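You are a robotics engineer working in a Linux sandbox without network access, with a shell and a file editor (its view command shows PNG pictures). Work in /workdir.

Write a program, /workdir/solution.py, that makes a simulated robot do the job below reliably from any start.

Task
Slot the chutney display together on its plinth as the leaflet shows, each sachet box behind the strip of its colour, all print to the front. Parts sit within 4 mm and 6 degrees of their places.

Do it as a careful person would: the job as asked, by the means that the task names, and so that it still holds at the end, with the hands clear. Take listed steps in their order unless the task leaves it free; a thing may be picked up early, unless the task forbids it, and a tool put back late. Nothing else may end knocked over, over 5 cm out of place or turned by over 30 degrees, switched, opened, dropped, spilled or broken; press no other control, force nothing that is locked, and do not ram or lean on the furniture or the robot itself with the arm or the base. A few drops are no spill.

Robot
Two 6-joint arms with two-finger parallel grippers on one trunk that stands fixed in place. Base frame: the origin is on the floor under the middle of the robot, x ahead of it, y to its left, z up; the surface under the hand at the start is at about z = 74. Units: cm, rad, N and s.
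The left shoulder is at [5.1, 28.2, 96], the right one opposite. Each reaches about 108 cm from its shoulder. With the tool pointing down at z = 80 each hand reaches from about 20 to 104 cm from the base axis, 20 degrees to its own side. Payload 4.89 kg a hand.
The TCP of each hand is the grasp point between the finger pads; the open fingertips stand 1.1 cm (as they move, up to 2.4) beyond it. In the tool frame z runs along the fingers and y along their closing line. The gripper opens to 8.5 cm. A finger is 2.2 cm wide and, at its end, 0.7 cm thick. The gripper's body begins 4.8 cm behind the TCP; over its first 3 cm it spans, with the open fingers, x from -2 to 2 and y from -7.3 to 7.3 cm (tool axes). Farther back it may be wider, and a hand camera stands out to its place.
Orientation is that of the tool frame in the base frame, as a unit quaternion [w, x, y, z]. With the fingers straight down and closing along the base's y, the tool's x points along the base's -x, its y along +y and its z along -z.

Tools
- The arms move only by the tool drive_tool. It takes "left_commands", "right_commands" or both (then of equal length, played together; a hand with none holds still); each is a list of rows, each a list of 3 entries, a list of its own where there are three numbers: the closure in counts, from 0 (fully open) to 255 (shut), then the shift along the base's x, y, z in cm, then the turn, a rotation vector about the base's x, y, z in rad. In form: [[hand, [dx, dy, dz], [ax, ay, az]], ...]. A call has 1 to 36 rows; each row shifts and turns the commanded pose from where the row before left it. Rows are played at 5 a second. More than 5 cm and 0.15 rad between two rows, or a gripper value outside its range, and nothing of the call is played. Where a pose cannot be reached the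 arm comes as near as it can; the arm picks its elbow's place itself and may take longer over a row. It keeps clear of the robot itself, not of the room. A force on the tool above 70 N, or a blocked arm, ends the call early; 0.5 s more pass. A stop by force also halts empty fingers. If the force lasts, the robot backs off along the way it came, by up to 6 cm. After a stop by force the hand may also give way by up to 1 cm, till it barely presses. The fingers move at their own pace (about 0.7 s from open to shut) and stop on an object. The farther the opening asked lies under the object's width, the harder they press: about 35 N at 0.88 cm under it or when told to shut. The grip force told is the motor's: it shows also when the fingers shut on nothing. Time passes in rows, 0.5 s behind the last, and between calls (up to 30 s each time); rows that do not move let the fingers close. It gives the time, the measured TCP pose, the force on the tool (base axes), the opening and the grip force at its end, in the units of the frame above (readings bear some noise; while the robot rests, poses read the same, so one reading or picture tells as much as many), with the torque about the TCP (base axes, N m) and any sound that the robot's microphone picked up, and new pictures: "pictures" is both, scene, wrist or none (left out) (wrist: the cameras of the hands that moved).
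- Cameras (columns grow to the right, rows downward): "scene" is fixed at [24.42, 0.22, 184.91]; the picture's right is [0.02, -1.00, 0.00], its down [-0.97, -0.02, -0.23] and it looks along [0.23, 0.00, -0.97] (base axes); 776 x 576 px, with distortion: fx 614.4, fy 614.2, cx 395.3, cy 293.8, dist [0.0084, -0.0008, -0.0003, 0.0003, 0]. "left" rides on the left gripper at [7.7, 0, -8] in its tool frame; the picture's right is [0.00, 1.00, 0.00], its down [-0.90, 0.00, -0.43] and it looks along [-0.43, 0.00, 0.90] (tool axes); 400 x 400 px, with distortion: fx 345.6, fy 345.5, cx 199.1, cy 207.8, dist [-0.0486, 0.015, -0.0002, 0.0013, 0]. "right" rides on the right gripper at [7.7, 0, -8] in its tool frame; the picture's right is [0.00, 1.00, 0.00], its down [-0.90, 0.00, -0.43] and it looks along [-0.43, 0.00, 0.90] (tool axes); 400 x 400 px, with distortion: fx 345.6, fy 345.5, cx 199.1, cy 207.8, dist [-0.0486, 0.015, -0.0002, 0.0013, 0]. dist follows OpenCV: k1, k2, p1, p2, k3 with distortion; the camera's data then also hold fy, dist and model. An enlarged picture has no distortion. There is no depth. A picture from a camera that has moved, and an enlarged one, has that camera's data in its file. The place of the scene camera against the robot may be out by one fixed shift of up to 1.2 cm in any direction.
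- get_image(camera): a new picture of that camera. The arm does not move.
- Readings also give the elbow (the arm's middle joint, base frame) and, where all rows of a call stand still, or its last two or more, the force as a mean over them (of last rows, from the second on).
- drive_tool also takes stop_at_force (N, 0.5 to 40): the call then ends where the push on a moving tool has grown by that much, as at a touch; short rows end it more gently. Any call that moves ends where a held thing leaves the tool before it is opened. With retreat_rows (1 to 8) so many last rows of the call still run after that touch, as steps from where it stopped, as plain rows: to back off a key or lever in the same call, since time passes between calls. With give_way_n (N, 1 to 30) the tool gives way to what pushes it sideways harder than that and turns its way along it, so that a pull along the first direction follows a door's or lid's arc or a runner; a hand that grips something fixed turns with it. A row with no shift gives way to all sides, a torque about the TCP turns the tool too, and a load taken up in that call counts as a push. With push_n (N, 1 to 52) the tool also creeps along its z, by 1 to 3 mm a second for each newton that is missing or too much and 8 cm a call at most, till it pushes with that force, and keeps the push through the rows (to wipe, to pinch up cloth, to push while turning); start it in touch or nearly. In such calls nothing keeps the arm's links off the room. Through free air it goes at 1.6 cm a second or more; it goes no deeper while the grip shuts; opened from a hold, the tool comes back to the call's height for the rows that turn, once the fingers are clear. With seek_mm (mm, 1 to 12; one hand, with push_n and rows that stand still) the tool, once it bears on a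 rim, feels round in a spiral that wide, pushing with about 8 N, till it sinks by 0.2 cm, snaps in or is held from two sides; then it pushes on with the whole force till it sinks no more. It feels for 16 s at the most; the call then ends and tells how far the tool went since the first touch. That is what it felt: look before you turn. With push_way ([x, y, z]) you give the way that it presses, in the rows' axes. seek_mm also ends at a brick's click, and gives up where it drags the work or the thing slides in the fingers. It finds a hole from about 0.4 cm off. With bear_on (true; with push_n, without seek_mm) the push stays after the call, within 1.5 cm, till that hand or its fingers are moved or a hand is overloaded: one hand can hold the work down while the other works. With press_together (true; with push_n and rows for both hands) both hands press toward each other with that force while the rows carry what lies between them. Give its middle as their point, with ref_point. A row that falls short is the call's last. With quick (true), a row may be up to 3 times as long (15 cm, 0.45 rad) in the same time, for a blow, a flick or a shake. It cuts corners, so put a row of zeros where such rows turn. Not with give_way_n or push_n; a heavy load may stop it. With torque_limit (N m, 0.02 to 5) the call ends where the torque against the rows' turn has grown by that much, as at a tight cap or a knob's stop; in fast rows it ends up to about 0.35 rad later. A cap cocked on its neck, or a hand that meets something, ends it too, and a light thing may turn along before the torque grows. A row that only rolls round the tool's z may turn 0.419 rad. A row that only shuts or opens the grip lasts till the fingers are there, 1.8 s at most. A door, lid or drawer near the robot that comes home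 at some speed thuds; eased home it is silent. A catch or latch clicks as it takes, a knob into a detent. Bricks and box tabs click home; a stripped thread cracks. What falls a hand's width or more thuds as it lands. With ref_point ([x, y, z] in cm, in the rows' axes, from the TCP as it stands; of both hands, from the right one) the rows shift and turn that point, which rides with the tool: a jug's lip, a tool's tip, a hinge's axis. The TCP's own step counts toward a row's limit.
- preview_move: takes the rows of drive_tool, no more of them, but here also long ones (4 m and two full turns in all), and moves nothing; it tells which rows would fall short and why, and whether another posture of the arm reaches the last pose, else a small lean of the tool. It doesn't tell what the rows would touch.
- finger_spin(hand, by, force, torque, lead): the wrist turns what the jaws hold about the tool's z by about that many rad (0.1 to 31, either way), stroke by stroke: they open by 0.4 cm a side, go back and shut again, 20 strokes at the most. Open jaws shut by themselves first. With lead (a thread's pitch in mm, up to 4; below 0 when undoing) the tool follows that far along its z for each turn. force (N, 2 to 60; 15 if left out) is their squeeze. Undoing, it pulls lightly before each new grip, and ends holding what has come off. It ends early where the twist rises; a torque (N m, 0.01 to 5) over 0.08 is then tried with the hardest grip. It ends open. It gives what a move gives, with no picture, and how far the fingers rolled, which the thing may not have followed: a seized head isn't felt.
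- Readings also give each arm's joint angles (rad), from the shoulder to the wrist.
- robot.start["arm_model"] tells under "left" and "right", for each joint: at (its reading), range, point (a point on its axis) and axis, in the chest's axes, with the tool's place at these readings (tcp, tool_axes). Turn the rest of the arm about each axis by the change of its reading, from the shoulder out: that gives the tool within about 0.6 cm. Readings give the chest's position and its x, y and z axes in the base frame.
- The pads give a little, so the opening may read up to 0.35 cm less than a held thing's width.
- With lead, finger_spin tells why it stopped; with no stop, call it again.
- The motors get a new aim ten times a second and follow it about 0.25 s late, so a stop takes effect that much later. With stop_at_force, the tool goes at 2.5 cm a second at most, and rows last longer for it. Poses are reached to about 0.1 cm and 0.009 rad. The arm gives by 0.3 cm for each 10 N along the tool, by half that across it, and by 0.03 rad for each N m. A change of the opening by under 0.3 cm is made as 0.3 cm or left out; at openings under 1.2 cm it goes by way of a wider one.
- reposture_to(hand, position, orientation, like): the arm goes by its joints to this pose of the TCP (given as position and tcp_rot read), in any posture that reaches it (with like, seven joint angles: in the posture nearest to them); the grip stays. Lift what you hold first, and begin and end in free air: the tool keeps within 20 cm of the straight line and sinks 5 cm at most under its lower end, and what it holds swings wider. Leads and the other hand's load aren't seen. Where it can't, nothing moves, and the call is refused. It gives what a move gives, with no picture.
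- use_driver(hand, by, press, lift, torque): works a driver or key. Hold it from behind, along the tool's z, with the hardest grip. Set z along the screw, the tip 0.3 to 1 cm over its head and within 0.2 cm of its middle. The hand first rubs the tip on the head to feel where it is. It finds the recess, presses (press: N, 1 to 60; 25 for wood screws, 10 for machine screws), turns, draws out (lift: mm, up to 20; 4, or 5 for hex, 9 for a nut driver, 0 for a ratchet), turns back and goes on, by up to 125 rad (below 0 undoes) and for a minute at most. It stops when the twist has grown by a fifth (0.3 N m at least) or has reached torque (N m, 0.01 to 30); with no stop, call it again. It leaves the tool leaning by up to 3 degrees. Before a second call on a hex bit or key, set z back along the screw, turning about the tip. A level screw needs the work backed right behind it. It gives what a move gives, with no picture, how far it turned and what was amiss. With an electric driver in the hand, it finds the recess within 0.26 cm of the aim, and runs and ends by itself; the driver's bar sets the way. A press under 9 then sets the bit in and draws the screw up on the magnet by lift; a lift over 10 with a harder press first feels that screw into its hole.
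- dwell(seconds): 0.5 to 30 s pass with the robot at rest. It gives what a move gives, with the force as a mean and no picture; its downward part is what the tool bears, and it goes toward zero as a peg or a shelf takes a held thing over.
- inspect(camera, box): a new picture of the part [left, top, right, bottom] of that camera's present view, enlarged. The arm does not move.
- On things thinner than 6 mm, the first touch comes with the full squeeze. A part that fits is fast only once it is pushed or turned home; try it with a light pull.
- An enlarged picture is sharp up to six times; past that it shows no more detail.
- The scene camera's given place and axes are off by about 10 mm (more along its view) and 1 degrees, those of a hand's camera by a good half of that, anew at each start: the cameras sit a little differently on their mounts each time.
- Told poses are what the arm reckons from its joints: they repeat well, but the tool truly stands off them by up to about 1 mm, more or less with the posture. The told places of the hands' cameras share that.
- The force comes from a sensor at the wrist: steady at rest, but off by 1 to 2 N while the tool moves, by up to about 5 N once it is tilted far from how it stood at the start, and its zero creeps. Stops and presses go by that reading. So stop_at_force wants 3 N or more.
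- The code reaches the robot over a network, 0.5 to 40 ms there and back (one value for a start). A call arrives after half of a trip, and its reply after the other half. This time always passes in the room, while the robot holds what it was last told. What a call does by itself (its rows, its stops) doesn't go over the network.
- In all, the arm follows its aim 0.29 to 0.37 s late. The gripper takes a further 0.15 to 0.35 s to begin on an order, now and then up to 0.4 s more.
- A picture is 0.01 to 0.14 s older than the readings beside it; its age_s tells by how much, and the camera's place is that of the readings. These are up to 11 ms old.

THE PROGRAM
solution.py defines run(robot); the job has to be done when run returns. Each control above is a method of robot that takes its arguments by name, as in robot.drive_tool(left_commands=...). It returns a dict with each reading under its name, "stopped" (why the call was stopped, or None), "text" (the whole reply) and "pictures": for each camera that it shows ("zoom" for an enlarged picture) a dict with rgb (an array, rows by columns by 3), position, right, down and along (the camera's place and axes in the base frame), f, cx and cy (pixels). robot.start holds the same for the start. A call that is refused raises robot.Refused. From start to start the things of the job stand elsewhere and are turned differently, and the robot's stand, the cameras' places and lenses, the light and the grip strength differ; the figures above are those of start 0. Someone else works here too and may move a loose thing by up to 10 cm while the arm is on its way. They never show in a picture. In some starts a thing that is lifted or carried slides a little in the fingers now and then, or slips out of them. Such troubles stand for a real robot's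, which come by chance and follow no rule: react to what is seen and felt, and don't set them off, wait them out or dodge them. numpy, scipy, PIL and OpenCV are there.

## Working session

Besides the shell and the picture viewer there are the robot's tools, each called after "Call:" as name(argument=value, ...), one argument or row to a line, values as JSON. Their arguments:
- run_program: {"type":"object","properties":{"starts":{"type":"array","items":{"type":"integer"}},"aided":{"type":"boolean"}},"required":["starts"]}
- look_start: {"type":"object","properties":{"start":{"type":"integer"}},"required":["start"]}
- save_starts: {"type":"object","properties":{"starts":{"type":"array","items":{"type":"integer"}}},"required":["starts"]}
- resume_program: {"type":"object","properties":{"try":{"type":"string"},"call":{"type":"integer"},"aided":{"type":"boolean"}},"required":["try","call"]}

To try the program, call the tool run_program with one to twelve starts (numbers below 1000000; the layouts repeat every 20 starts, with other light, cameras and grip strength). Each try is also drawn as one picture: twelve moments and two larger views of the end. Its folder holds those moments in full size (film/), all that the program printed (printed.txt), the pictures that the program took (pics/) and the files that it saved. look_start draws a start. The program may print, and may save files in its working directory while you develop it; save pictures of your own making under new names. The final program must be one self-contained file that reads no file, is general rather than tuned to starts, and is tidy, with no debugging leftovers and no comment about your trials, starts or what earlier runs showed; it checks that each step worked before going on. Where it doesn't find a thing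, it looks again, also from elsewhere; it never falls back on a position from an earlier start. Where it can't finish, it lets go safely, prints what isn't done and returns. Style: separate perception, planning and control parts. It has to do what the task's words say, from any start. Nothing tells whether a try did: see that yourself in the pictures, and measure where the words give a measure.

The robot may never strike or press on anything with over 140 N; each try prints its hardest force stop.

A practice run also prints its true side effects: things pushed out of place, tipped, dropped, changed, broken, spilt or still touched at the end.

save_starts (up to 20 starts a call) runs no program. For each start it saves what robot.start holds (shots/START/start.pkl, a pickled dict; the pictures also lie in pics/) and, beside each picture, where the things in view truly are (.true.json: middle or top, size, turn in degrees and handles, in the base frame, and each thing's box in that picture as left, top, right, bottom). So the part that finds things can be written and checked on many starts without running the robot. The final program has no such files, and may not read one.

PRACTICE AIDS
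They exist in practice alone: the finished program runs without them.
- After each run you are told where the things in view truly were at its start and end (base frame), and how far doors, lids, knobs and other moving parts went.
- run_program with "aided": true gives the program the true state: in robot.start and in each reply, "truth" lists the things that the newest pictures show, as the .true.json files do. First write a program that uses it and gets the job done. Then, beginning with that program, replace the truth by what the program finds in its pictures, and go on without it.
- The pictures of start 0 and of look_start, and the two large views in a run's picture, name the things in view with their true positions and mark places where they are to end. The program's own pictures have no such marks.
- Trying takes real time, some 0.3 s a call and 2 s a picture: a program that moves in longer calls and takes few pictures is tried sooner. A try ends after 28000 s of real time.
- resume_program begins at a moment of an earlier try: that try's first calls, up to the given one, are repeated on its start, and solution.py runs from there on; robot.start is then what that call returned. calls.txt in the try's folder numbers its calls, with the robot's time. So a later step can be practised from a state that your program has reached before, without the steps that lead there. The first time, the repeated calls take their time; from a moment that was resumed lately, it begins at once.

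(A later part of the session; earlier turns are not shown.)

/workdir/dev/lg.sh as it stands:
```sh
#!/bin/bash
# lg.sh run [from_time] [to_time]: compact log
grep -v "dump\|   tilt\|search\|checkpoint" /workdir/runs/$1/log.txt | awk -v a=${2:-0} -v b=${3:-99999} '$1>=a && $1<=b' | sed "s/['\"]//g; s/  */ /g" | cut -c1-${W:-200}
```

```bash
cd /workdir; cat src/30_perception.py
```

```text
# ======================================================================================
# Perception
# ======================================================================================

# Ranges of hue (degrees) and saturation, once the table top is balanced to grey.
COLOURS = {
    "maroon": (-6, 18, 0.26, 0.56),
    "red": (-4, 14, 0.50, 1.1),
    "orange": (17, 30, 0.57, 1.1),
    "gold": (35, 52, 0.58, 1.1),
    "yellow": (43, 60, 0.66, 1.1),
    "green": (72, 155, 0.20, 1.1),
    "purple": (275, 345, 0.15, 1.1),
    "cream": (22, 62, 0.085, 0.27),
    "wood": (24, 44, 0.26, 0.58),
}
MIN_CONTRAST = 0.06
PIXEL_NOISE = 0.8


def table_tint(rgb):
    """The commonest nearly grey colour in a picture of the table."""
    pixels = rgb[::4, ::4].reshape(-1, 3) + 1.0
    pixels = pixels[(pixels.min(1) > 40) & (pixels.max(1) < 250)]
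    chroma = np.log(pixels / pixels[:, [1]])
    middle = np.array([-0.05, 0.0, 0.1])
    for radius in (0.25, 0.15, 0.1, 0.07):
        distance = np.linalg.norm(chroma - middle, axis=1)
        middle = np.median(chroma[distance <= max(radius, np.percentile(distance, 5))], axis=0)
    return np.exp(middle)


def colour_likeness(hsv, colour):
    hue_from, hue_to, sat_from, sat_to = COLOURS[colour]
    hue, saturation, value = cv2.split(hsv)
    hue_off = np.abs((hue - (hue_from + hue_to) / 2 + 180) % 360 - 180) - (hue_to - hue_from) / 2
    sat_off = np.maximum((sat_from - saturation) / (0.3 * sat_from), (saturation - sat_to) / 0.1)
    return np.clip(0.5 - hue_off / 8, 0, 1) * np.clip(0.5 - sat_off, 0, 1) * np.clip(value / 8 - 1, 0, 1)


def sample(image, pixels):
    """The image's values at an array (rows, columns, 2) of pixels."""
    pixels = pixels.astype(np.float32)
    return cv2.remap(image, pixels[..., 0], pixels[..., 1], cv2.INTER_CUBIC, borderMode=cv2.BORDER_REPLICATE)


def disc(radius):
    return cv2.getStructuringElement(cv2.MORPH_ELLIPSE, (2 * radius + 1,) * 2)


class Joint:
    """One link in a chain of poses. With a spread (3 shifts, 3 turns) a fit may change it."""

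    def __init__(self, T, spread=None):
        self.T = T.copy()
        self.loosen(spread)

    def loosen(self, spread):
        """Takes the present value as what is expected, give or take the spread."""
        self.prior = self.T.copy()
        self.spread = None if spread is None else np.maximum(np.array(spread, float), 1e-5)


def chain_pose(chain):
    T = np.eye(4)
    for joint in chain:
        T = T @ joint.T
    return T


class Body:
    """A shape of one colour at the end of a chain of poses. A holder may hide its foot."""

    def __init__(self, shape, colour, *chain, sunk=0.0):
        self.shape, self.colour, self.chain = shape, colour, chain
        self.exposed = shape.points[:, 2] > sunk if sunk else np.ones(len(shape.points), bool)

    @property
    def pose(self):
        return chain_pose(self.chain)

    @property
    def centre(self):
        return apply(self.pose, self.shape.centre)

    @property
    def corners(self):
        return apply(self.pose, self.shape.corners)


class View:
    """A picture of a hand camera. Its chain is the told pose and the error of the mount.

    The screens are the robot's own parts that may stand in the picture. Without a tint, the
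    camera's colour cast is taken from the picture itself.
    """

    def __init__(self, picture, mount, screens=(), tint=None):
        self.focal = np.array([picture["f"], picture.get("fy", picture["f"])])
        self.middle = np.array([picture["cx"], picture["cy"]])
        self.lens = np.array([[self.focal[0], 0, self.middle[0]], [0, self.focal[1], self.middle[1]], [0, 0, 1]])
        told = pose_from_axes(*(picture[key] for key in ("position", "right", "down", "along")))
        self.chain = (Joint(pose(told[:3, 3], turn_of(told))), mount)
        self.screens = list(screens)
        self.tint = table_tint(picture["rgb"]) if tint is None else tint
        image = cv2.GaussianBlur(picture["rgb"].astype(np.float32), (0, 0), 0.6) / np.float32(self.tint)
        self.size = np.array(image.shape[1::-1])
        if "dist" in picture:
            maps = cv2.initUndistortRectifyMap(self.lens, np.array(picture["dist"], float), None, self.lens,
                                               image.shape[1::-1], cv2.CV_32FC1)
            image = np.maximum(sample(image, np.dstack(maps)), 0)
        self.image = image
        self.hsv = cv2.cvtColor(cv2.GaussianBlur(image, (0, 0), 0.7), cv2.COLOR_RGB2HSV)
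        self._likeness = {}

    @property
    def pose(self):
        return chain_pose(self.chain)

    @property
    def eye(self):
        return self.pose[:3, 3]

    def project(self, points):
        """Pixels of points in the base frame."""
        local = apply(inverse(self.pose), points)
        return self.middle + self.focal * local[..., :2] / np.maximum(local[..., 2:], 0.1)

    def cast(self, pixels, height):
        """The points at this height that the pixels show."""
        rays = np.column_stack([(pixels - self.middle) / self.focal, np.ones(len(pixels))]) @ self.pose[:3, :3].T
        return self.eye + rays * (height - self.eye[2]) / np.minimum(rays[:, 2:], -0.05)

    def frames(self, pixels, margin=3):
        return np.all((pixels > margin) & (pixels < self.size - 1 - margin), axis=-1)

    def sees(self, points, bodies=()):
        """Which points are in the picture with neither a gripper nor one of the bodies before them."""
        seen = self.frames(self.project(points))
        for body in list(bodies) + self.screens:
            if seen.any():
                back = inverse(body.pose)
                seen[seen] = ~body.shape.hides(apply(back, points[seen]), apply(back, self.eye))
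        return seen

    def likeness(self, colour):
        """How well each pixel fits the colour, from 0 to 1."""
        if colour not in self._likeness:
            self._likeness[colour] = colour_likeness(self.hsv, colour)
        return self._likeness[colour]


def facing_edges(shape, eye, focal, reach=0.5):
    """Which edge points face an eye given in the shape's frame, which are on the outline, and which show paint."""
    to_eye = eye - shape.points
    distance = np.linalg.norm(to_eye, axis=1)
    to_eye /= distance[:, None]
    facing = (shape.normals * to_eye).sum(2)
    outline = facing.min(0) <= 0
    keep = (facing.max(0) > 0) & (np.abs((shape.tangents * to_eye).sum(1)) < 0.96)
    # A crease is left out where the outline lies within a search's reach of it, in pixels.
    keep &= outline | (facing.min(0) * shape.thickness * focal / distance > reach + 1)
    return keep, outline, shape.painted & np.any((facing > 0) & shape.paint(*shape.rims.T).T, axis=0)


class Matches:
    """A body's visible edge points in one view, each paired with an edge found in the picture."""

    STEP = 0.5

    def __init__(self, view, body, scene, reach):
        self.view, self.body = view, body
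        shape, T = body.shape, body.pose
        points = apply(T, shape.points)
        keep, outline, painted = facing_edges(shape, apply(inverse(T), view.eye), view.focal[0], reach)
        keep &= body.exposed
        keep[keep] = view.sees(points[keep], [body] + [other for other in scene if other is not body])
        self.count = int(keep.sum())
        self.local = shape.points[keep]
        self.found = np.zeros(self.count, bool)
        self.pixels = view.project(points[keep])
        along, outward = (view.project(apply(T, self.local + 0.05 * way[keep])) - self.pixels
                          for way in (shape.tangents, shape.normals.sum(0)))
        along /= np.maximum(np.linalg.norm(along, axis=1, keepdims=True), 1e-9)
        self.normals = along[:, ::-1] * (1, -1)
        self.normals[(self.normals * outward).sum(1) < 0] *= -1
        if self.count:
            self._find_edges(along, outline[keep, None], painted[keep, None], reach)

    def _find_edges(self, along, outline, painted, reach):
        offsets = np.arange(-reach - 1.5, reach + 1.6, self.STEP)
        line = self.pixels[:, None] + offsets[:, None] * self.normals[:, None]
        profile = np.mean([sample(self.view.image, line + k * along[:, None]) for k in (-1.2, 0, 1.2)], axis=0)
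        change = profile[:, 4:] - profile[:, :-4]
        slope = np.linalg.norm(change, axis=2) / (profile.mean(axis=(1, 2))[:, None] + 30)
        before, peak, after = slope[:, :-2], slope[:, 1:-1], slope[:, 2:]
        offsets, line = offsets[3:-3], line[:, 3:-3]
        inside, outside = (np.clip(sample(self.view.likeness(self.body.colour), line + k * self.normals[:, None]), 0, 1)
                           for k in (-2.2, 2.2))
        possible = ~painted | (np.where(outline, inside, np.maximum(inside, outside)) > 0.15)
        typical = np.where(outline, inside * (1 - outside), np.minimum(inside, outside))
        merit = peak / (peak + 0.2) * (0.5 + typical) * np.exp(-(offsets / reach) ** 2)
        merit *= possible & (peak >= before) & (peak > after) & (peak > MIN_CONTRAST)
        best = merit.argmax(1)
        at = np.arange(self.count), best
        self.found = merit[at] > 0
        bend = np.minimum(before[at] - 2 * peak[at] + after[at], -1e-9)
        offset = offsets[best] + self.STEP * np.clip((before[at] - after[at]) / (2 * bend), -0.5, 0.5)
        self.pixels = self.pixels + offset[:, None] * self.normals
        self.trust = np.where(self.found, peak[at] / (peak[at] + 0.1), 0)

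    def misfit(self, points=None):
        """How many pixels each edge point lies off its edge."""
        points = apply(self.body.pose, self.local) if points is None else points
        return ((self.view.project(points) - self.pixels) * self.normals).sum(1)

    @property
    def hits(self):
        pixels_per_cm = self.view.focal[0] / np.linalg.norm(apply(self.body.pose, self.local) - self.view.eye, axis=1)
        return int((self.found & (np.abs(self.misfit()) < np.maximum(1.2, 0.07 * pixels_per_cm))).sum())

    def equations(self, columns, scale):
        """Normal equations for the free joints, with outliers weighed down."""
        points = apply(self.body.pose, self.local)
        misfit = self.misfit(points)
        slope = np.column_stack([(self.misfit(points + 0.01 * e) - misfit) / 0.01 for e in np.eye(3)])
        J = np.zeros((self.count, 6 * len(columns)))
        for chain, sign in ((self.body.chain, 1), (self.view.chain, -1)):
            for k, joint in enumerate(chain):
                if joint in columns:
                    F = chain_pose(chain[:k + 1])
                    turning = np.cross(points - F[:3, 3], slope)
                    J[:, columns[joint]] += sign * np.hstack([slope @ F[:3, :3], turning @ F[:3, :3]])
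        weight = self.trust / (1 + (misfit / scale) ** 2) ** 2 / PIXEL_NOISE ** 2
        return J.T @ (J * weight[:, None]), J.T @ (misfit * weight)


def fit(views, bodies, scene=(), reaches=(4, 3, 2, 2), only=None):
    """Moves all free joints, or only the one, so that the bodies' edges lie on those in the views.

    Each round looks for edges within its reach, in pixels. The scene holds further bodies that
    may hide them. Returns the last round's matches.
    """
    chains = [thing.chain for thing in list(views) + list(bodies)]
    free = dict.fromkeys(joint for chain in chains for joint in chain
                         if joint.spread is not None and only in (None, joint))
    columns = {joint: slice(6 * k, 6 * k + 6) for k, joint in enumerate(free)}
    scene = list(dict.fromkeys(list(bodies) + list(scene)))
    for reach in reaches:
        matches = [Matches(view, body, scene, reach) for view in views for body in bodies]
        for _ in range(3 if free else 0):
            H = np.diag(np.concatenate([joint.spread ** -2 for joint in free]))
            g = H @ np.concatenate([difference(joint.prior, joint.T) for joint in free])
            for match in matches:
                if match.count:
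                    dH, dg = match.equations(columns, 0.6 * reach)
                    H, g = H + dH, g + dg
            step = -np.linalg.solve(H, g)
            for joint, column in columns.items():
                joint.T = joint.T @ pose(*step[column].reshape(2, 3))
    return matches


def support(matches, *bodies, view=None):
    """The share of the bodies' visible edge points that lie on edges, and their number."""
    own = [match for match in matches if match.body in bodies and view in (None, match.view)]
    hits = sum(match.hits for match in own)
    return hits / max(1, sum(match.count for match in own)), hits


def follow_slide(views, body, scene):
    """Fits a body that may have slid or turned on the second joint of its chain. The first view shows it best."""
    joint, start = body.chain[1], body.chain[1].T
    results = []
    for turn in (None, 0, 0.2, -0.2, 0.45, -0.45):
        joint.T = start @ pose(turn=(0, turn or 0, 0))
        if turn is not None:
            fit(views[:1], [body], scene, (22, 16, 12, 9), only=joint)
            fit(views, [body], scene, (14, 10), only=joint)
        matches = fit(views, [body], scene, (7, 5, 3, 2), only=joint)
        results.append((support(matches, body)[0], joint.T))
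        if results[-1][0] > 0.85:
            break
    if len(results) > 1: log("   hypotheses", np.array([r[0] for r in results]))  #DEV
    joint.T = max(results, key=lambda result: result[0])[1]


def fit_with_display(views, body, display, scene):
    """Fits the display and a body by it, first each alone and then both together."""
    fit(views, display, scene + [body], (7, 5, 3))
    follow_slide(views, body, scene)
    return fit(views, display + [body], scene, (4, 3, 2, 2))


def edge_maps(view, colour, slack):
    """For 8 directions, how near each pixel is to an edge of that direction beside the colour."""
    image = np.log(cv2.GaussianBlur(view.image, (0, 0), 0.8) + 25)
    gx, gy = (cv2.Sobel(image, cv2.CV_32F, *order) / 8 for order in ((1, 0), (0, 1)))
    xx, yy, xy = (gx * gx).sum(2), (gy * gy).sum(2), (gx * gy).sum(2)
    direction = np.arctan2(2 * xy, xx - yy) / 2
    strength = np.clip(np.sqrt(xx + yy) / 0.05 - 0.3, 0, 1) * cv2.dilate(view.likeness(colour), disc(3))
    maps = []
    for k in range(8):
        response = cv2.GaussianBlur(strength * np.cos(direction - k * np.pi / 8) ** 12, (0, 0), 1.0)
        graded = (cv2.dilate(response, disc(slack)) + cv2.dilate(response, disc(slack // 2))) / 2
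        maps.append(np.pad(graded, 1))
    return np.array(maps, np.float32)


def candidates(view, pattern, slack=5, count=8):
    """Likely poses of a body that lies like the pattern, anywhere and turned any way."""
    shape, colour, rest = pattern.shape, pattern.colour, pattern.pose
    anchor = apply(rest, shape.anchor)
    mask = cv2.morphologyEx((view.likeness(colour) > 0.4).astype(np.uint8), cv2.MORPH_OPEN, disc(1))
    spots = view.cast(np.argwhere(cv2.dilate(mask, disc(2))[::2, ::2])[:, ::-1] * 2.0, anchor[2])
    pitch = 0.12 * slack
    spots = np.unique(np.round(spots[:, :2] / pitch), axis=0) * pitch
    spots = spots[np.linalg.norm(spots - view.eye[:2], axis=1) < 55]
    maps = edge_maps(view, colour, slack)
    camera = view.lens @ inverse(view.pose)[:3]
    tiles = np.floor(spots / 10)
    found = []
    for tile in np.unique(tiles, axis=0):
        group = spots[(tiles == tile).all(1)]
        middle = group.mean(0)
        moves = ((group - middle) @ camera[:, :2].T).astype(np.float32)
        for yaw in np.arange(-np.pi, np.pi, 0.014 * slack):
            T = upright(*middle, 0, yaw) @ shifted(rest, (-anchor[0], -anchor[1], 0))
            keep = facing_edges(shape, apply(inverse(T), view.eye), view.focal[0])[0]
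            keep = np.flatnonzero(keep & shape.painted & pattern.exposed)
            keep = keep[np.linspace(0, len(keep) - 1, 60).astype(int)]
            points = apply(T, shape.points[keep])
            along = view.project(points + 0.05 * shape.tangents[keep] @ T[:3, :3].T) - view.project(points)
            bins = np.round(np.arctan2(-along[:, 0], along[:, 1]) * 8 / np.pi).astype(int) % 8
            rays = moves[:, None] + (points @ camera[:, :3].T + camera[:, 3]).astype(np.float32)
            pixels = np.clip(rays[..., :2] / np.maximum(rays[..., 2:], 1) + 1.5, 0, view.size + 1).astype(int)
            scores = maps[bins, pixels[..., 1], pixels[..., 0]].mean(1)
            for best in np.argsort(-scores)[:3]:
                found.append((scores[best], shifted(T, (*(group[best] - middle), 0))))
    poses = []
    for score, T in sorted(found, key=lambda entry: -entry[0]):
        if score < 0.2 or len(poses) == count:
            break
        if not any(same_spot(shape, T, other, 1.2) for other in poses):
            poses.append(T)
    return poses


def same_spot(shape, first, second, margin):
    """Whether the shape fills the same room at both poses, whichever way round."""
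    a, b = apply(first, shape.corners), apply(second, shape.corners)
    if shape is RIB:
        return np.linalg.norm(a - b, axis=1).max() < margin
    return np.linalg.norm(a[:, None] - b, axis=2).min(1).max() < margin


def coverage(view, body, scene, paint=None):
    """The share of the body's visible painted surface near its edges that has its colour."""
    shape = body.shape
    facing = ((apply(inverse(body.pose), view.eye) - shape.rims) * shape.normals).sum(2) > 0
    points = apply(body.pose, shape.rims[facing & (paint or shape.paint)(*shape.rims.T).T & body.exposed])
    points = points[view.sees(points, set(scene) | {body})]
    if not len(points):
        return 0.0
    return float(np.mean(sample(cv2.dilate(view.likeness(body.colour), disc(1)), view.project(points)[None]) > 0.3))


def print_share(view, body, scene):
    """The share of print on the long face that the view sees, and whether that is the face towards -y.

    None where the view shows too little of either face.
    """
    x0, x1, z0, z1 = body.shape.print_area
    eye = apply(inverse(body.pose), view.eye) - (0, 0, (z0 + z1) / 2)
    front = eye[1] < 0
    face = body.shape.prisms[0]
    x, z = np.meshgrid(np.linspace(x0, x1, 90), np.linspace(z0, z1, 14))
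    y = face.lower[1] if front else face.upper[1]
    points = apply(body.pose, np.column_stack([x.ravel(), np.full(x.size, y), z.ravel()]))
    seen = view.sees(points, scene)
    if abs(eye[1]) < 0.22 * np.linalg.norm(eye) or seen.mean() < 0.4:
        return None
    colours = np.log(np.maximum(sample(view.image, view.project(points[seen])[None])[0], 0) + 10)
    chroma = colours - colours.mean(1, keepdims=True)
    plain = np.median(chroma, axis=0)
    odd = np.linalg.norm(chroma - plain, axis=1) > 0.05 + 0.3 * np.linalg.norm(plain)
    return float(odd.mean()), front


def lies_loose(shape):
    """How far a first guess at the pose of a part that stands somewhere may be out."""
    lean = 0.002 if shape in (TREAD, BOX) else 0.04 if shape is FLAG else 0.02
    return [1.0, 1.0, 0.08, lean, 0.02 if shape is FLAG else 0.002, 0.1]


def confirmed(views, matches, body, scene):
    """Whether each view bears the fitted body out by its edges and its colour."""
    for view in views:
        share, hits = support(matches, body, view=view)
        if share < 0.6 or hits < 15 or coverage(view, body, scene) < 0.72:
            return False
    return True


def well_shown(view, body):
    """Whether most of the body is in the picture, and more of it than an edge."""
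    shape = body.shape
    eye = unit(apply(inverse(body.pose), view.eye) - shape.centre)
    size = shape.upper - shape.lower
    breadth = np.abs(eye) @ (size.prod() / size) / size.max()
    return breadth > 1.2 and view.sees(apply(body.pose, shape.points[shape.painted])).mean() > 0.75


def stored(part, T):
    """A loose body of this part's sort in its holder."""
    return Body(part.kind.shape, part.colour, Joint(T, lies_loose(part.kind.shape)), sunk=part.kind.sunk)


def held(part, tool, in_hand):
    """The part as a body between the pads, where it may slide and swing."""
    slide = (0.5, 0.015, 0.5, 0.03 if part.kind is TREADS else 0.006, 0.05, 0.005)
    shape = part.kind.shape
    if shape is BOX:
        shape = SQUEEZED_BOX if abs(in_hand[1, 1]) > 0.5 else FLATTENED_BOX
    return Body(shape, part.colour, Joint(tool), Joint(np.eye(4), slide), Joint(in_hand))


def find(view, wanted, table, scene):
    """The bodies that the view shows and that are not in the scene yet, the clearest first.

    wanted lists parts, each with how many of its sort there are at the most.
    """
    guesses = {stored(part, T): most for part, most in wanted
               for T in candidates(view, stored(part, upright(0, 0, table + part.kind.rest)), count=8 * most)}
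    found, rating = [], {}
    while True:
        known = list(scene) + found
        for guess in list(guesses):
            if guess not in rating:
                matches = fit([view], [guess], known, (7, 5, 3, 2))
                share, hits = support(matches, guess)
                good = hits > 35 and well_shown(view, guess) and confirmed([view], matches, guess, known)
                rating[guess] = share * (1 - 10 / hits) if good else 0
            alike = sum(other.shape is guess.shape and other.colour == guess.colour for other in found)
            if alike >= guesses[guess] or any(overlaps(guess, other) for other in known):
                del guesses[guess]
        best = max(guesses, key=rating.get, default=None)
        if best is None or rating[best] < 0.68:
            return found
        found.append(best)
        rating = {guess: rating[guess] for guess in guesses if np.linalg.norm(guess.centre - best.centre) > 20}


def overlaps(first, second):
    """Whether two bodies claim the same room."""
    if np.linalg.norm(first.centre - second.centre) > first.shape.radius + second.shape.radius:
        return False
    points = apply(inverse(second.pose) @ first.pose, first.shape.points)
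    return np.mean(second.shape.distance(points) < 0.6) > 0.15


def face_plinth_forward(views, plinth):
    """Turns the plinth's pose round if its flag hole shows at the opposite corner."""
    holes = np.array([[apply(plinth.pose @ turn, (FLAG_HOLE[0] + dx, FLAG_HOLE[1], PLINTH_TOP - 0.1))
                       for dx in (0, -2.2)] for turn in (np.eye(4), HALF_TURN)])
    darkening = np.zeros(2)
    for view in views:
        brightness = sample(view.hsv[..., 2], view.project(holes))
        darkening += view.sees(holes[:, 0]) * (1 - brightness[:, 0] / np.maximum(brightness[:, 1], 1))
    log("   hole", darkening)  #DEV
    if darkening[1] > darkening[0]:
        plinth.chain[0].T = plinth.pose @ HALF_TURN


def calibrate(views, mount, plinth):
    """Fits a camera's mount and the plinth to views from all round, the last of them from close by.

    Returns whether they agree.
    """
    mount.loosen([0.8, 0.8, 1.5, 0.02, 0.02, 0.02])
    plinth.chain[0].loosen([2, 2, 0.5, 0.0005, 0.0005, 0.1])
    fit(views[:-1], [plinth], reaches=(30, 24, 18, 14, 10, 8, 6, 4, 3))
    for view in views:
        view.chain[0].loosen([0.04] * 3 + [0.0008] * 3)
    matches = fit(views, [plinth], reaches=(8, 5, 3, 2, 2))
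    dump("calibrate", views[-1:], matches); log("   support", ["%.2f/%d" % support(matches, plinth, view=v) for v in views], [pose6(inverse(v.chain[0].prior) @ v.chain[0].T)[:19] for v in views])  #DEV
    agreed = all(support(matches, plinth, view=view)[0] > 0.65 for view in views)
    mount.loosen(None)
    face_plinth_forward(views, plinth)
    return agreed


def find_plinth(view, table):
    """The plinth as a camera that is not calibrated yet shows it, or None."""
    rated = []
    for T in candidates(view, Body(PLINTH, "maroon", Joint(upright(0, 0, table))), slack=9, count=4):
        guess = Body(PLINTH, "maroon", Joint(T, [2, 2, 2, 0.02, 0.02, 0.1]))
        share, hits = support(fit([view], [guess], reaches=(16, 12, 8, 5, 3, 2)), guess)
        if share > 0.7 and hits > 150:
            rated.append((share * hits, guess.pose))
    if not rated:
        return None
    T = max(rated, key=lambda entry: entry[0])[1]
    return Body(PLINTH, "maroon", Joint(upright(*T[:2, 3], table, yaw_of(T))))


def follow_display(view, display):
    """Moves the display, plinth first, to where the view shows it. Returns whether it does show it."""
    joint = display[0].chain[0]
    rated = [(0.7, False, joint.T)]
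    for T in candidates(view, display[0], slack=9, count=6):
        joint.T = T if T[:3, 0] @ rated[0][2][:3, 0] > 0 else T @ HALF_TURN
        joint.loosen([2, 2, 0.05, 0.0005, 0.0005, 0.1])
        share, hits = support(fit([view], display, reaches=(16, 12, 8, 5, 3, 2), only=joint), *display)
        rated.append((share * (hits > 150), True, joint.T))
    _, found, joint.T = max(rated, key=lambda entry: entry[0])
    return found


def refit(views, bodies, scene, reaches):
    """Measures loose bodies anew. Returns those that the views bear out; the others keep their poses."""
    for body in bodies:
        body.chain[0].loosen(lies_loose(body.shape))
    matches = fit(views, bodies, scene, reaches)
    dump("refit", views, matches); log("   support", ["%.2f/%d/%.2f" % (*support(matches, b, view=v), coverage(v, b, scene)) for b in bodies for v in views])  #DEV
    found = [body for body in bodies if confirmed(views, matches, body, scene)]
    for body in bodies:
        if body not in found:
            body.chain[0].T = body.chain[0].prior
    return found


def face_print_forward(view, body, scene):
    """Turns the body's pose round if its print is on the face towards +y. Returns whether it could tell."""
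    seen = print_share(view, body, scene)
    log("   print", seen)  #DEV
    if seen is None:
        return False
    share, front = seen
    if (share > 0.04) != front and body.shape is not FLAG:
        body.chain[0].T = body.pose @ HALF_TURN
    return True


def sits(body, place):
    """Whether the body is at the place, well within what the job allows.

    The flag goes by its foot. A squeezed box shows its height less well than the rest.
    """
    shape, T = body.shape, inverse(place) @ body.pose
    height = 0.6 if shape is SQUEEZED_BOX else 0.28
    foot = shape.points[shape.points[:, 2] < 0.01]
    middle = foot.mean(0) if shape is FLAG else shape.centre
    return (np.linalg.norm((apply(T, middle) - middle)[:2]) < 0.3
            and np.abs(apply(T, foot)[:, 2]).max() < height and np.linalg.norm(turn_of(T)) < np.radians(4))
```

```bash
cd /workdir; W=190 dev/lg.sh 042_start30 660 790 | grep -v preview; echo; W=190 dev/lg.sh 042_start33 280 350 | grep -v preview
```

```text
 660 support [0.96/100, 0.98/50, 0.93/106, 0.57/13] slip [-0.04 0.02 -0.02 | 0.37 0.37 0.04] plinth [-0.04 0.03 -0.07 | 0.01 0.00 -0.01] view [-0.05 -0.13 -0.11 | -
 660 display 0.84 cover 1.00 print (0.19398642095053345, np.True_)
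 660 line up purple box [-0.04 0.02 0.12 | 0.16 -0.16 0.16] ribs [-0.05 -0.05 0.01]
 667 lowered purple box 0.04 [-0.3, 0.4, 2.4] [-0.07, -0.05, 0.03]
 667 support [0.96/76, 1.00/51, 0.91/106, 0.76/13] slip [-0.03 0.02 0.03 | 0.09 -0.07 0.11] plinth [-0.03 -0.02 0.04 | 0.01 0.00 0.04] view [-0.03 -0.16 -0.16 | -
 667 display 0.87 cover 1.00 print (0.18769230769230769, np.True_)
 667 seated? [-0.07 0.01 -0.05 | -0.25 0.67 -0.43]
 672 support [0.93/94, 1.00/72, 0.91/107, 0.54/13] slip [-0.05 -0.09 -0.00 | -1.32 0.04 -0.34] plinth [ 0.03 -0.03 -0.01 | 0.01 0.01 0.00] view [-0.08 -0.17 -0.16 | -
 672 display 0.87 cover 1.00 print (0.13333333333333333, np.True_)
 672 PLACED purple box True [-0.04 -0.12 -0.00 | -1.32 0.04 -0.34]
 681 support [0.98/130/1.00]
 681 inspect red [65.49 31.98 80.93] yaw -90.7 tilt 0.0 True 1 1
 681 print (0.22301587301587303, np.True_)
 687 support [0.99/130/1.00, 0.69/42/0.80]
 687 grasp red [65.48 31.9 80.96] yaw -90.7 tilt 0.1 opening 2.7 width 0.5 [0. 0. 9.7] True 1 [-90.75 -0.06 0. ]
 693 gripped 0.47 32.8 [-0.4 -0.1 0.3]
 695 lifted True [ 0.6 -0.5 -1. ] 0.47
 702 hypotheses [0.82 0.82 0.82 0.82 0.4 0.17]
 702 support [0.99/140, 0.35/18, 0.90/74, 0.86/42] slip [ 0.09 0.02 0.02 | -0.02 0.07 -0.08] plinth [-0.00 0.05 -0.05 | 0.01 -0.01 0.06] view [ 0.01 -0.07 -0.08 | 
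 702 display 0.87 cover 1.00 print (0.21816562778272486, np.True_)
 702 line up header [-0.10 0.09 0.09 | 0.20 0.07 0.02] ribs [-0.04 0.01 0.02]
 711 lowered header 0.03 [0.0, 0.3, 1.2] [-0.11, -0.04, 0.01]
 711 hypotheses [0.73 0.73 0.73 0.73 0.11 0.22]
 711 support [0.96/74, 0.36/18, 0.89/73, 0.83/34] slip [ 0.16 0.02 0.04 | -0.13 -0.29 0.13] plinth [-0.03 0.03 0.02 | 0.01 0.00 -0.04] view [ 0.04 -0.04 -0.05 | 
 711 display 0.88 cover 0.98 print (0.23857404021937842, np.True_)
 711 seated? [-0.01 -0.00 -0.02 | 0.31 -0.29 -0.15]
 717 support [0.81/77, 0.95/89, 0.89/73, 0.87/45] slip [ 0.15 -0.52 -0.01 | -2.44 -0.12 -0.01] plinth [ 0.01 0.03 -0.01 | 0.02 -0.01 0.07] view [-0.04 -0.06 -0.05 | 
 717 display 0.89 cover 0.87 print (0.2492063492063492, np.True_)
 717 PLACED header True [ 0.16 -0.56 -0.01 | -2.44 -0.12 -0.01]
 717 SETBACK header it did not sit in its place after letting go
 717 at [(left, array([ 68.53, 0.84, 107.45]), 1.41), (right, array([ 48.77, -14.01, 114.86]), 8.47)]
 739 stand [0.05 0.1 0.13 0.12 0.11 0.11 0.08]
 739 silhouettes [367.47 364.08 360.18 358.67 356.38 350.18]
 739 silhouettes [363.71 359.59 354.31 354.23 350.02 345.62]
 739 guess 0.83/250 cover 0.90 print 1.0 turned 0.0 [68.57 1.02 95.84] False
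 739 guess 0.83/252 cover 0.90 print 1.0 turned 0.0 [68.57 1.02 95.84] True
 739 guess 0.83/250 cover 0.90 print -1.0 turned 3.1 [68.57 1.02 95.84] False
 739 guess 0.83/252 cover 0.90 print -1.0 turned 3.1 [68.57 1.02 95.84] True
 739 guess 0.83/252 cover 0.90 print 1.0 turned 0.0 [68.57 1.02 95.84] False
 739 guess 0.83/252 cover 0.90 print 1.0 turned 0.0 [68.57 1.02 95.84] True
 739 guess 0.83/252 cover 0.90 print -1.0 turned 3.1 [68.57 1.02 95.84] False
 739 guess 0.83/252 cover 0.90 print -1.0 turned 3.1 [68.57 1.02 95.84] True
 739 guess 0.83/252 cover 0.90 print 1.0 turned 0.0 [68.57 1.02 95.84] False
 739 guess 0.83/252 cover 0.90 print 1.0 turned 0.0 [68.57 1.02 95.84] True
 739 guess 0.83/252 cover 0.90 print -1.0 turned 3.1 [68.57 1.02 95.84] False
 739 guess 0.83/252 cover 0.90 print -1.0 turned 3.1 [68.57 1.02 95.84] True
 739 guess 0.57/60 cover 0.86 print 0.3 turned 3.1 [68.56 1.02 95.84] False
 739 guess 0.57/57 cover 0.86 print 0.3 turned 3.1 [68.56 1.02 95.84] True
 739 guess 0.57/60 cover 0.86 print -0.3 turned 3.1 [68.56 1.02 95.84] False
 739 guess 0.57/57 cover 0.86 print -0.3 turned 3.1 [68.56 1.02 95.84] True
 739 LOCATED header red [68.57 1.02 95.84] yaw -101.0 tilt 0.0 
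 748 support [0.98/96, 0.00/0, 0.91/74, 0.96/53] slip [-0.07 0.10 -0.06 | 0.15 -0.09 0.08] plinth [ 0.06 0.04 0.05 | 0.00 -0.00 -0.10] view [-0.07 -0.05 -0.12 | 
 748 display 0.89 cover 0.99 print (0.25396825396825395, np.True_)
 748 PLACED header True [-0.04 0.07 -0.06 | 0.15 -0.09 0.08]
 756 support [1.00/102/1.00]
 756 inspect yellow [ 68.19 -40.43 85.13] yaw -102.6 tilt 2.9 True 1 1
 756 print (0.5444444444444444, np.True_)
 762 support [1.00/102/1.00, 0.81/66/1.00]
 762 grasp yellow [ 68.09 -40.43 85.09] yaw -102.5 tilt 2.7 opening 3.3 width 1.1 [ 0. -0.15 15.8 ] True 1 [77.46 -0.66 -2.58]
 770 gripped 1.08 27.6 [ 0.1 -0.1 1.1]
 772 lifted True [ 0. 0.4 -0.9] 1.08
 786 support [0.91/75, 0.96/100, 0.98/156, 0.74/79] slip [-0.08 0.02 -0.27 | 0.24 0.15 -0.02] plinth [-0.06 -0.05 0.06 | 0.00 -0.00 -0.02] view [-0.02 -0.05 -0.08 | -
 786 display 0.93 cover 0.79 print None
 786 line up flag [ 0.02 0.06 0.23 | 0.13 0.08 0.05] ribs 

 290 support [0.64/109/0.54, 0.52/67/0.76]
 290 inspect cream [ 46.04 -29.76 75.52] yaw -97.5 tilt 0.1 False 0 2
 300 SETBACK middle tread it was no longer where it had been seen
 300 at [(left, array([ 41.95, 45.99, 113.84]), 8.53), (right, array([ 36.05, -31.98, 113.88]), 8.53)]
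 307 support [0.98/167/1.00, 0.70/91/1.00]
 307 inspect cream [ 45.96 -29.71 75.57] yaw -97.6 tilt 0.1 True 2 2
 314 support [0.98/167/1.00, 1.00/47/1.00, 0.72/93/1.00, 1.00/95/1.00]
 314 grasp cream [ 45.87 -29.69 75.55] yaw -97.6 tilt 0.2 opening 5.9 width 4.6 [-2.2 0. -0.4] True 1 [82.4 0.18 0.03]
 320 gripped 4.56 17.5 [ 0.6 -0.8 0.2]
 322 lifted True [ 0.1 0.3 -0.7] 4.56
 332 support [0.97/90, 0.79/57, 0.89/190, 0.30/14] slip [-0.10 0.01 -0.01 | -0.92 0.08 -0.17] plinth [-0.12 0.02 -0.02 | -0.01 0.00 0.15] view [-0.05 -0.04 0.02 | -
 332 display 0.89 cover 1.00 print None
 332 line up middle tread [ 0.03 -0.03 -0.00 | -1.17 -0.06 -0.07] ribs [-0.02 0.05 0. ]
 337 lowered middle tread -0.01 [-0.1, -0.8, 4.7] [0.0, 0.18, -0.02]
 337 support [0.96/80, 0.94/68, 0.90/193, 0.59/10] slip [-0.07 0.01 -0.01 | -0.69 0.18 -0.13] plinth [-0.00 -0.06 0.02 | -0.01 -0.00 -0.13] view [ 0.00 -0.04 -0.02 | -
 337 display 0.89 cover 1.00 print None
 337 seated? [ 0.05 0.03 -0.02 | 0.03 -0.15 0.02]
 342 support [0.96/108, 1.00/97, 0.91/195, 0.23/14] slip [ 0.01 -0.07 0.00 | -0.46 0.02 0.05] plinth [ 0.06 0.04 -0.01 | 0.00 0.00 0.10] view [-0.08 -0.04 0.03 | -
 342 display 0.88 cover 1.00 print None
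 342 PLACED middle tread True [-0.01 -0.04 0.00 | -0.46 0.02 0.05]
```

```bash
cd /workdir; W=190 dev/lg.sh 042_start31 900 1060 | grep -v preview; cat src/35_fallen.py
```

```text
 902 support [1.00/97/1.00]
 902 inspect yellow [ 74.81 -29.96 85.12] yaw -76.9 tilt 2.9 True 1 1
 902 print (0.5992063492063492, np.True_)
 908 support [1.00/98/1.00, 0.97/76/1.00]
 908 grasp yellow [ 74.74 -29.99 85.1 ] yaw -76.9 tilt 2.6 opening 3.3 width 1.1 [ 0. -0.15 15.8 ] True 1 [103.1 0.52 -2.56]
 916 gripped 1.08 14.5 [-0.1 0.5 1.6]
 918 lifted True [-0.3 -0.3 -1.3] 1.08
 932 support [0.86/71, 0.99/108, 0.91/142, 0.77/79] slip [ 0.00 0.02 -0.16 | 0.16 0.02 -0.07] plinth [-0.04 0.06 0.04 | 0.00 -0.01 -0.04] view [ 0.02 -0.03 -0.03 | 
 932 display 0.90 cover 0.75 print None
 932 line up flag [ 0.10 -0.10 0.07 | -0.11 -0.11 0.24] ribs 
 939 right stopped: stopped in row 12 (right hand): the force on the tool changed by as mu [58.82, -3.61, 92.9] [-0.6, -0.1, 2.4] 1.08
 939 lowered flag 0.47 [-0.6, -0.1, 2.4] [-0.02, -0.09, 0.0]
 956 feel [ 0.02 -0.28 -0.12]
 956 NOTE again
 958 support [0.82/68, 0.99/104, 0.91/142, 0.80/80] slip [ 0.04 0.02 0.09 | 0.21 -1.01 -0.01] plinth [-0.01 -0.00 0.00 | 0.00 -0.01 0.00] view [ 0.02 -0.04 -0.05 | 
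 958 display 0.89 cover 0.79 print None
 958 line up flag [ 0.06 -0.01 -0.53 | -0.15 0.85 0.41] ribs 
 961 support [0.84/71, 0.98/103, 0.85/133, 0.79/81] slip [ 0.04 0.02 0.08 | 0.21 -1.00 -0.11] plinth [-0.00 -0.02 -0.01 | 0.00 -0.00 -0.06] view [ 0.01 -0.04 -0.05 | 
 961 display 0.89 cover 0.72 print None
 961 line up flag [ 0.11 -0.07 -0.03 | -0.32 -0.29 -0.15] ribs 
 966 right stopped: stopped in row 6 (right hand): the force on the tool changed by as muc [58.89, -3.51, 94.53] [-0.3, 0.4, 0.9] 1.08
 966 lowered flag 1.86 [-0.3, 0.4, 0.9] [-0.04, -0.02, 0.01]
 984 feel [ 0.25 0.06 -2.14]
 984 support [0.85/58, 0.95/96, 0.88/140, 0.76/77] slip [ 0.02 0.01 -0.29 | -0.67 0.15 0.19] plinth [-0.00 -0.03 -0.05 | 0.01 -0.01 0.09] view [-0.01 -0.09 -0.06 | 
 984 display 0.90 cover 0.89 print None
 984 seated? [ 0.12 0.02 0.14 | -1.21 -0.94 -1.19]
 988 stood up [ 0.13 -0.08 0.14 | -0.55 0.67 -0.05] [-0.1 -0.2 3.4] [-0.18, 0.03, -0.01]
 994 hypotheses [0.53 0.9 ]
 994 support [0.88/49, 0.92/90, 0.86/137, 0.77/74] slip [ 0.04 0.01 0.02 | 2.52 -0.27 5.44] plinth [ 0.03 0.01 0.08 | 0.00 -0.01 -0.00] view [-0.02 -0.01 -0.06 | 
 994 display 0.88 cover 0.81 print None
 994 free True [ 0.04 0.01 0.02 | 2.52 -0.27 5.44]
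 999 gripped 1.23 17.1 [2.3 0.2 0.6]
 999 hypotheses [0.83 0.78 0.79 0.48 0.47 0.43]
 999 support [0.81/46, 0.83/88, 0.85/136, 0.84/76] slip [ 0.08 0.02 -0.19 | 0.03 0.34 -0.07] plinth [-0.03 0.02 -0.04 | 0.01 -0.01 -0.04] view [-0.01 -0.04 -0.06 | 
 999 display 0.90 cover 0.78 print None
 1001 right stopped: stopped in row 4 (right hand): the force on the tool changed by as muc [58.06, -3.68, 92.47] [3.7, -0.6, 0.7] 1.2
 1002 stood up [ 0.04 0.03 0.09 | 2.75 -0.64 4.94] [ 6.4 -1.4 1.3] [-0.08, -0.08, -0.3]
 1009 hypotheses [0.61 0.94]
 1009 support [0.90/53, 0.96/94, 0.82/132, 0.85/94] slip [ 0.05 0.04 0.04 | 2.58 -0.10 -0.08] plinth [ 0.04 -0.03 0.04 | 0.00 -0.01 -0.06] view [-0.03 -0.03 -0.04 | 
 1009 display 0.89 cover 0.76 print (0.10223642172523961, np.True_)
 1009 free True [ 0.05 0.04 0.04 | 2.58 -0.10 -0.08]
 1013 gripped 1.12 15.9 [3.9 0.3 0.8]
 1013 support [0.82/54, 0.99/106, 0.84/134, 0.84/81] slip [ 0.11 0.02 -0.09 | -0.27 0.12 0.59] plinth [ 0.04 -0.03 -0.05 | 0.00 -0.01 -0.19] view [-0.00 -0.05 -0.03 | 
 1013 display 0.89 cover 0.79 print None
 1015 right stopped: stopped in row 4 (right hand): the force on the tool changed by as muc [57.89, -3.64, 92.73] [0.1, 0.5, 0.5] 1.12
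 1017 right stopped: stopped in row 4 (right hand): the force on the tool changed by as muc [57.91, -3.56, 92.62] [0.6, -0.2, 1.4] 1.12
 1017 stood up [ 0.02 -0.15 0.16 | 1.86 -0.15 -0.00] [ 0.6 -0.2 1.4] [0.01, 0.03, -0.03]
 1023 hypotheses [0.56 0.95]
 1023 support [0.93/55, 0.96/101, 0.84/133, 0.83/90] slip [ 0.04 0.05 0.04 | 2.59 -0.32 -0.04] plinth [-0.00 -0.02 0.06 | 0.00 -0.01 -0.07] view [ 0.00 -0.03 -0.07 | 
 1023 display 0.89 cover 0.79 print (0.11677631578947369, np.True_)
 1023 free True [ 0.04 0.05 0.04 | 2.59 -0.32 -0.04]
 1030 hypotheses [0.51 0.91]
 1030 support [0.95/79, 0.87/65, 0.83/132, 0.86/127] slip [ 0.02 0.03 0.02 | 2.56 -0.13 0.19] plinth [-0.04 0.01 -0.02 | 0.01 0.00 0.01] view [ 0.02 -0.06 -0.06 | 
 1030 display 0.88 cover 0.93 print (0.01507936507936508, np.True_)
 1030 PLACED flag True [ 0.02 0.03 0.02 | 2.56 -0.13 0.19]
 1037 review left rib 0.81/87 [-0.00 -0.01 0.01 | -0.08 0.01 0.01] True
 1037 review middle rib 0.74/42 [ 0.03 -0.00 0.00 | 0.12 0.00 0.01] True
 1037 review right rib 0.81/78 [ 0.01 0.01 0.00 | 0.10 0.01 -0.02] True
 1037 review lowest tread 0.85/34 [ 0.04 -0.02 -0.00 | 0.06 -0.00 -0.16] True
 1037 review middle tread 0.94/49 [ 0.03 -0.02 0.01 | 0.19 -0.00 0.03] True
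 1037 review top tread 0.73/36 [-0.03 -0.02 0.00 | 0.04 0.01 -0.03] True
 1037 review orange strip 0.98/197 [-0.03 -0.02 -0.00 | 0.04 0.00 -0.17] True
 1037 review green strip 0.72/144 [ 0.02 -0.01 -0.01 | 0.41 0.01 0.18] True
 1037 review purple strip 0.95/145 [-0.04 0.02 0.02 | -0.23 0.00 0.10] True
 1037 review orange box 0.85/225 [-0.10 -0.04 -0.02 | 0.03 -0.01 0.30] True
 1037 review green box 0.93/261 [ 0.01 -0.04 -0.01 | 0.06 0.01 0.13] True
 1037 review purple box 0.95/206 [ 0.01 -0.07 -0.03 | -0.01 0.01 -0.15] True
 1037 review header 0.95/190 [ 0.03 0.02 0.00 | 0.01 0.03 0.18] True
 1037 review flag 0.80/136 [ 0.01 -0.01 0.01 | 2.43 -0.00 0.20] True


# ---- Parts that have fallen ----

ANY_PLAY = (0.6, 0.6, 0.6, 0.06, 0.06, 0.06)


def unexplained(view, colour, scene, table):
    """For each pixel: 1 where it has the colour and no known body accounts for that, -1 where it lacks it."""
    mask = cv2.morphologyEx((view.likeness(colour) > 0.4).astype(np.uint8), cv2.MORPH_CLOSE, disc(3))
    known = np.zeros_like(mask)
    alike = [body for body in scene if body.colour == colour]
    known[rows, columns] = ~view.sees(view.cast(np.column_stack([columns, rows]), table), alike)
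    return np.where(mask, 1.0 - cv2.dilate(known, disc(2)), -1.0).astype(np.float32)


class Silhouettes:
    """Rates poses of a part near a spot by how much unexplained colour they cover in some views."""

    SPAN = (56, 56, 26)  # of the room that is searched, in cells of 1 cm

    def __init__(self, views, part, scene, spot):
        self.views, self.shape = views, part.kind.shape
        self.rng = np.random.default_rng(0)
        self.corner = spot - np.array(self.SPAN) * (0.5, 0.5, 0)
        self.cells = self.corner + np.indices(self.SPAN).reshape(3, -1).T + 0.5
        self.visible = [view.sees(self.cells, scene) for view in views]
        self.worth = [unexplained(view, part.colour, scene, spot[2]) for view in views]
        solid = self.shape.prisms[0]
        self.middle = (solid.lower + solid.upper) / 2
        points, areas = np.array(list(solid.patches(0.7 if self.shape is FLAG else 1.2))).transpose(1, 0, 2)
        coloured = self.shape.coat(*points.T) if self.shape.coat else slice(None)
        self.points, self.areas = points[coloured], areas[coloured]

    def _worth_at(self, k, points):
        pixels = np.clip(self.views[k].project(points) + 0.5, 0, self.views[k].size - 1).astype(int)
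        return self.worth[k][pixels[..., 1], pixels[..., 0]]

    def likely_cells(self):
        """The cells that show the colour in the most views."""
        votes = sum(visible * self._worth_at(k, self.cells) for k, visible in enumerate(self.visible))
        return self.cells[votes >= min(votes.max(), 0.7 * len(self.views))]

    def rate(self, middles, turns):
        """Scores poses, each given by the middle of the coloured solid and a rotation."""
        back = turns.as_matrix().transpose(0, 2, 1)
        points = middles[:, None] + (self.points - self.middle) @ back
        cells = np.ravel_multi_index((points - self.corner).astype(int).T, self.SPAN, mode="clip").T
        scores = 0
        for k, view in enumerate(self.views):
            eyes = np.einsum("nij,nj->ni", back, view.eye - middles)
            facing = eyes @ self.areas.T - ((self.points - self.middle) * self.areas).sum(1)
            worth = np.where(self.visible[k][cells], self._worth_at(k, points), -0.05)
            scores += (np.maximum(facing, 0) * worth).sum(1) / np.linalg.norm(eyes, axis=1) ** 3
        lowest = middles[:, 2] + ((self.shape.corners - self.middle) @ back)[..., 2].min(1)
        return scores - 0.01 * np.maximum(self.corner[2] - 0.7 - lowest, 0)

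    def score(self, T):
        return self.rate(apply(T, [self.middle]), Rotation.from_matrix([T[:3, :3]]))[0]

    def improve(self, turns, sway):
        """The best poses that come of these rotations, put at likely cells and changed at random.

        sway tells how freely they turn about their three axes.
        """
        brood = 30
        middles = self.rng.choice(self.likely_cells(), len(turns))
        scores = self.rate(middles, turns)
        for keep, step in zip([40] * 4 + [16] * 6 + [6] * 12, np.geomspace(2.0, 0.1, 22)):
            parents = np.repeat(np.argsort(-scores)[:keep], brood)
            noise = self.rng.normal(0, step, (len(parents), 6)) * (self.rng.random((len(parents), 6)) < 0.5)
            noise[::brood] = 0
            middles = middles[parents] + noise[:, :3]
            turns = turns[parents] * Rotation.from_rotvec(noise[:, 3:] * sway)
            scores = self.rate(middles, turns)
            best = scores.reshape(keep, brood).argmax(1) + brood * np.arange(keep)
            middles, turns, scores = middles[best], turns[best], scores[best]
        log("   silhouettes", 1000 * np.sort(scores)[::-1])  #DEV
        return [pose(middles[k], turns[k].as_rotvec()) @ pose(-self.middle) for k in np.argsort(-scores)]

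    def search(self, last):
        """Up to three likely poses: one that is tipped no more than the last known one, and two that lie any way."""
        count = 2000
        alike = (Rotation.from_rotvec(self.rng.normal(0, (0.03, 0.03, 0.2), (count, 3)))
                 * Rotation.from_matrix(last[:3, :3]))
        toppled = alike * Rotation.from_rotvec(self.rng.uniform(-2, 2, (count, 1)) * (1, 0, 0))
        tumbled = Rotation.from_quat(self.rng.normal(size=(count, 4)))
        poses = self.improve(alike, 0.02)[:1]
        for T in self.improve(Rotation.concatenate([toppled, tumbled]), (0.2, 0.1, 0.1)):
            if len(poses) < 3 and not any(same_spot(self.shape, T, other, 1.5) for other in poses):
                poses.append(T)
        return poses


def twins(shape):
    """The turns of a shape that leave the silhouette of its coloured solid about the same."""
    if shape is RIB:
        return [np.eye(4)]
    solid = shape.prisms[0]
    middle = (solid.lower + solid.upper) / 2
    count = 12 if shape is FLAG else 2
    return [pose(middle, (0, 2 * np.pi * k / count, 0)) @ flip @ pose(-middle)
            for k in range(count) for flip in (np.eye(4), HALF_TURN)]


def print_agrees(views, body, scene):
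    """From 1, where the views show print on the body's front only, to -1, where they show it on its back."""
    if body.shape.print_area is None or body.shape is FLAG:
        return 0
    seen = [print_share(view, body, scene) for view in views]
    votes = [1 if (share > 0.04) == front else -1 for share, front in filter(None, seen)]
    return np.mean(votes) if votes else 0


def levelled(body, levels):
    """The body laid flat on the face that is nearly at the bottom, and on the nearest of these levels if one is near."""
    T, shape = body.pose, body.shape
    axis = np.abs(T[2, :3]).argmax()
    middle = body.centre
    T = pose(middle, np.cross(T[:3, axis] * np.sign(T[2, axis]), UP)) @ pose(-middle) @ T
    drop = min(np.array(levels) - apply(T, shape.corners)[:, 2].min(), key=abs)
    play = np.r_[ANY_PLAY[:3], np.where(np.arange(3) == axis, ANY_PLAY[3:], 0.002)]
    if abs(drop) < 0.35:
        T, play[axis] = raised(T, drop), 0.01
    return Body(shape, body.colour, Joint(T, play))


def locate(views, part, last, scene, spot):
    """The body of a part that lies any way up near a spot on the table, or None. last is its last known pose."""
    shape, silhouettes = part.kind.shape, Silhouettes(views, part, scene, spot)
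    poses = silhouettes.search(last)
    fullest = max(0.002, *map(silhouettes.score, poses))

    def evidence(guess, reaches):
        matches = fit(views, [guess], scene, reaches)
        return sum(2 * match.hits - match.count for match in matches), support(matches, guess)[0]

    guesses = [Body(shape, part.colour, Joint(T @ twin, ANY_PLAY)) for T in poses for twin in twins(shape)
               if silhouettes.score(T @ twin) > 0.2 * fullest]
    guesses = sorted(guesses, key=lambda guess: evidence(guess, (12, 8)), reverse=True)[:8]
    rated = []
    for free in guesses:
        free.chain[0].loosen(ANY_PLAY)
        for level in (False, True):
            guess = levelled(free, spot[2] + np.array([0, TREADS.rest, STAND_TOP, PLINTH_TOP])) if level else free
            weight, share = evidence(guess, (7, 5, 3, 2))
            cover = silhouettes.score(guess.pose) / fullest
            turned = np.linalg.norm(difference(last, guess.pose)[3:])
            log("      guess %.2f/%d cover %.2f print %.1f turned %.1f" % (share, weight, cover, print_agrees(views, guess, scene), turned), guess.centre, level)  #DEV
            if share > 0.57 and weight > 50 and cover > 0.3:
                likelihood = 0.5 + 0.5 * cover + 0.2 * print_agrees(views, guess, scene) + 0.25 * level - 0.08 * turned
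                rated.append((weight * likelihood, guess))
    if not rated:
        return None
    return max(rated, key=lambda entry: entry[0])[1]


def patches_of(view, colour, scene, table):
    """The spots on the table where the view shows a patch of the colour that no known body accounts for."""
    mask = (unexplained(view, colour, scene, table) > 0.5).astype(np.uint8)
    _, _, stats, middles = cv2.connectedComponentsWithStats(cv2.morphologyEx(mask, cv2.MORPH_OPEN, disc(2)))
    spots = view.cast(middles[1:], table)
    areas = stats[1:, cv2.CC_STAT_AREA] * (np.linalg.norm(spots - view.eye, axis=1) / view.focal[0]) ** 2
    return list(spots[areas > 8])


def find_stand(views, slot, table, scene):
    """The stand, from the pose of a board in any one of its slots; None where the views do not show it."""
    guesses = [Body(STAND, "wood", Joint(upright(*slot[:2, 3], table, yaw_of(slot)) @ pose((0, y, 0)),
                                         (0.5, 0.5, 0.01, 0.001, 0.001, 0.03))) for y in STAND_SLOTS]
    top = np.array([point for point, area in STAND.prisms[0].patches(1.0) if area[2] > 0])
    shares = np.zeros(len(guesses))
    for (k, guess), view in itertools.product(enumerate(guesses), views):
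        points = apply(guess.pose, top)
        wood = sample(view.likeness("wood"), view.project(points)[None])[0]
        shares[k] += np.mean(view.sees(points, scene) * (wood - 0.2)) / len(views)
    log("   stand", shares)  #DEV
    stand = guesses[shares.argmax()]
    fit(views, [stand], scene, (8, 5, 3, 2))
    return stand if shares.max() > 0.05 else None
```

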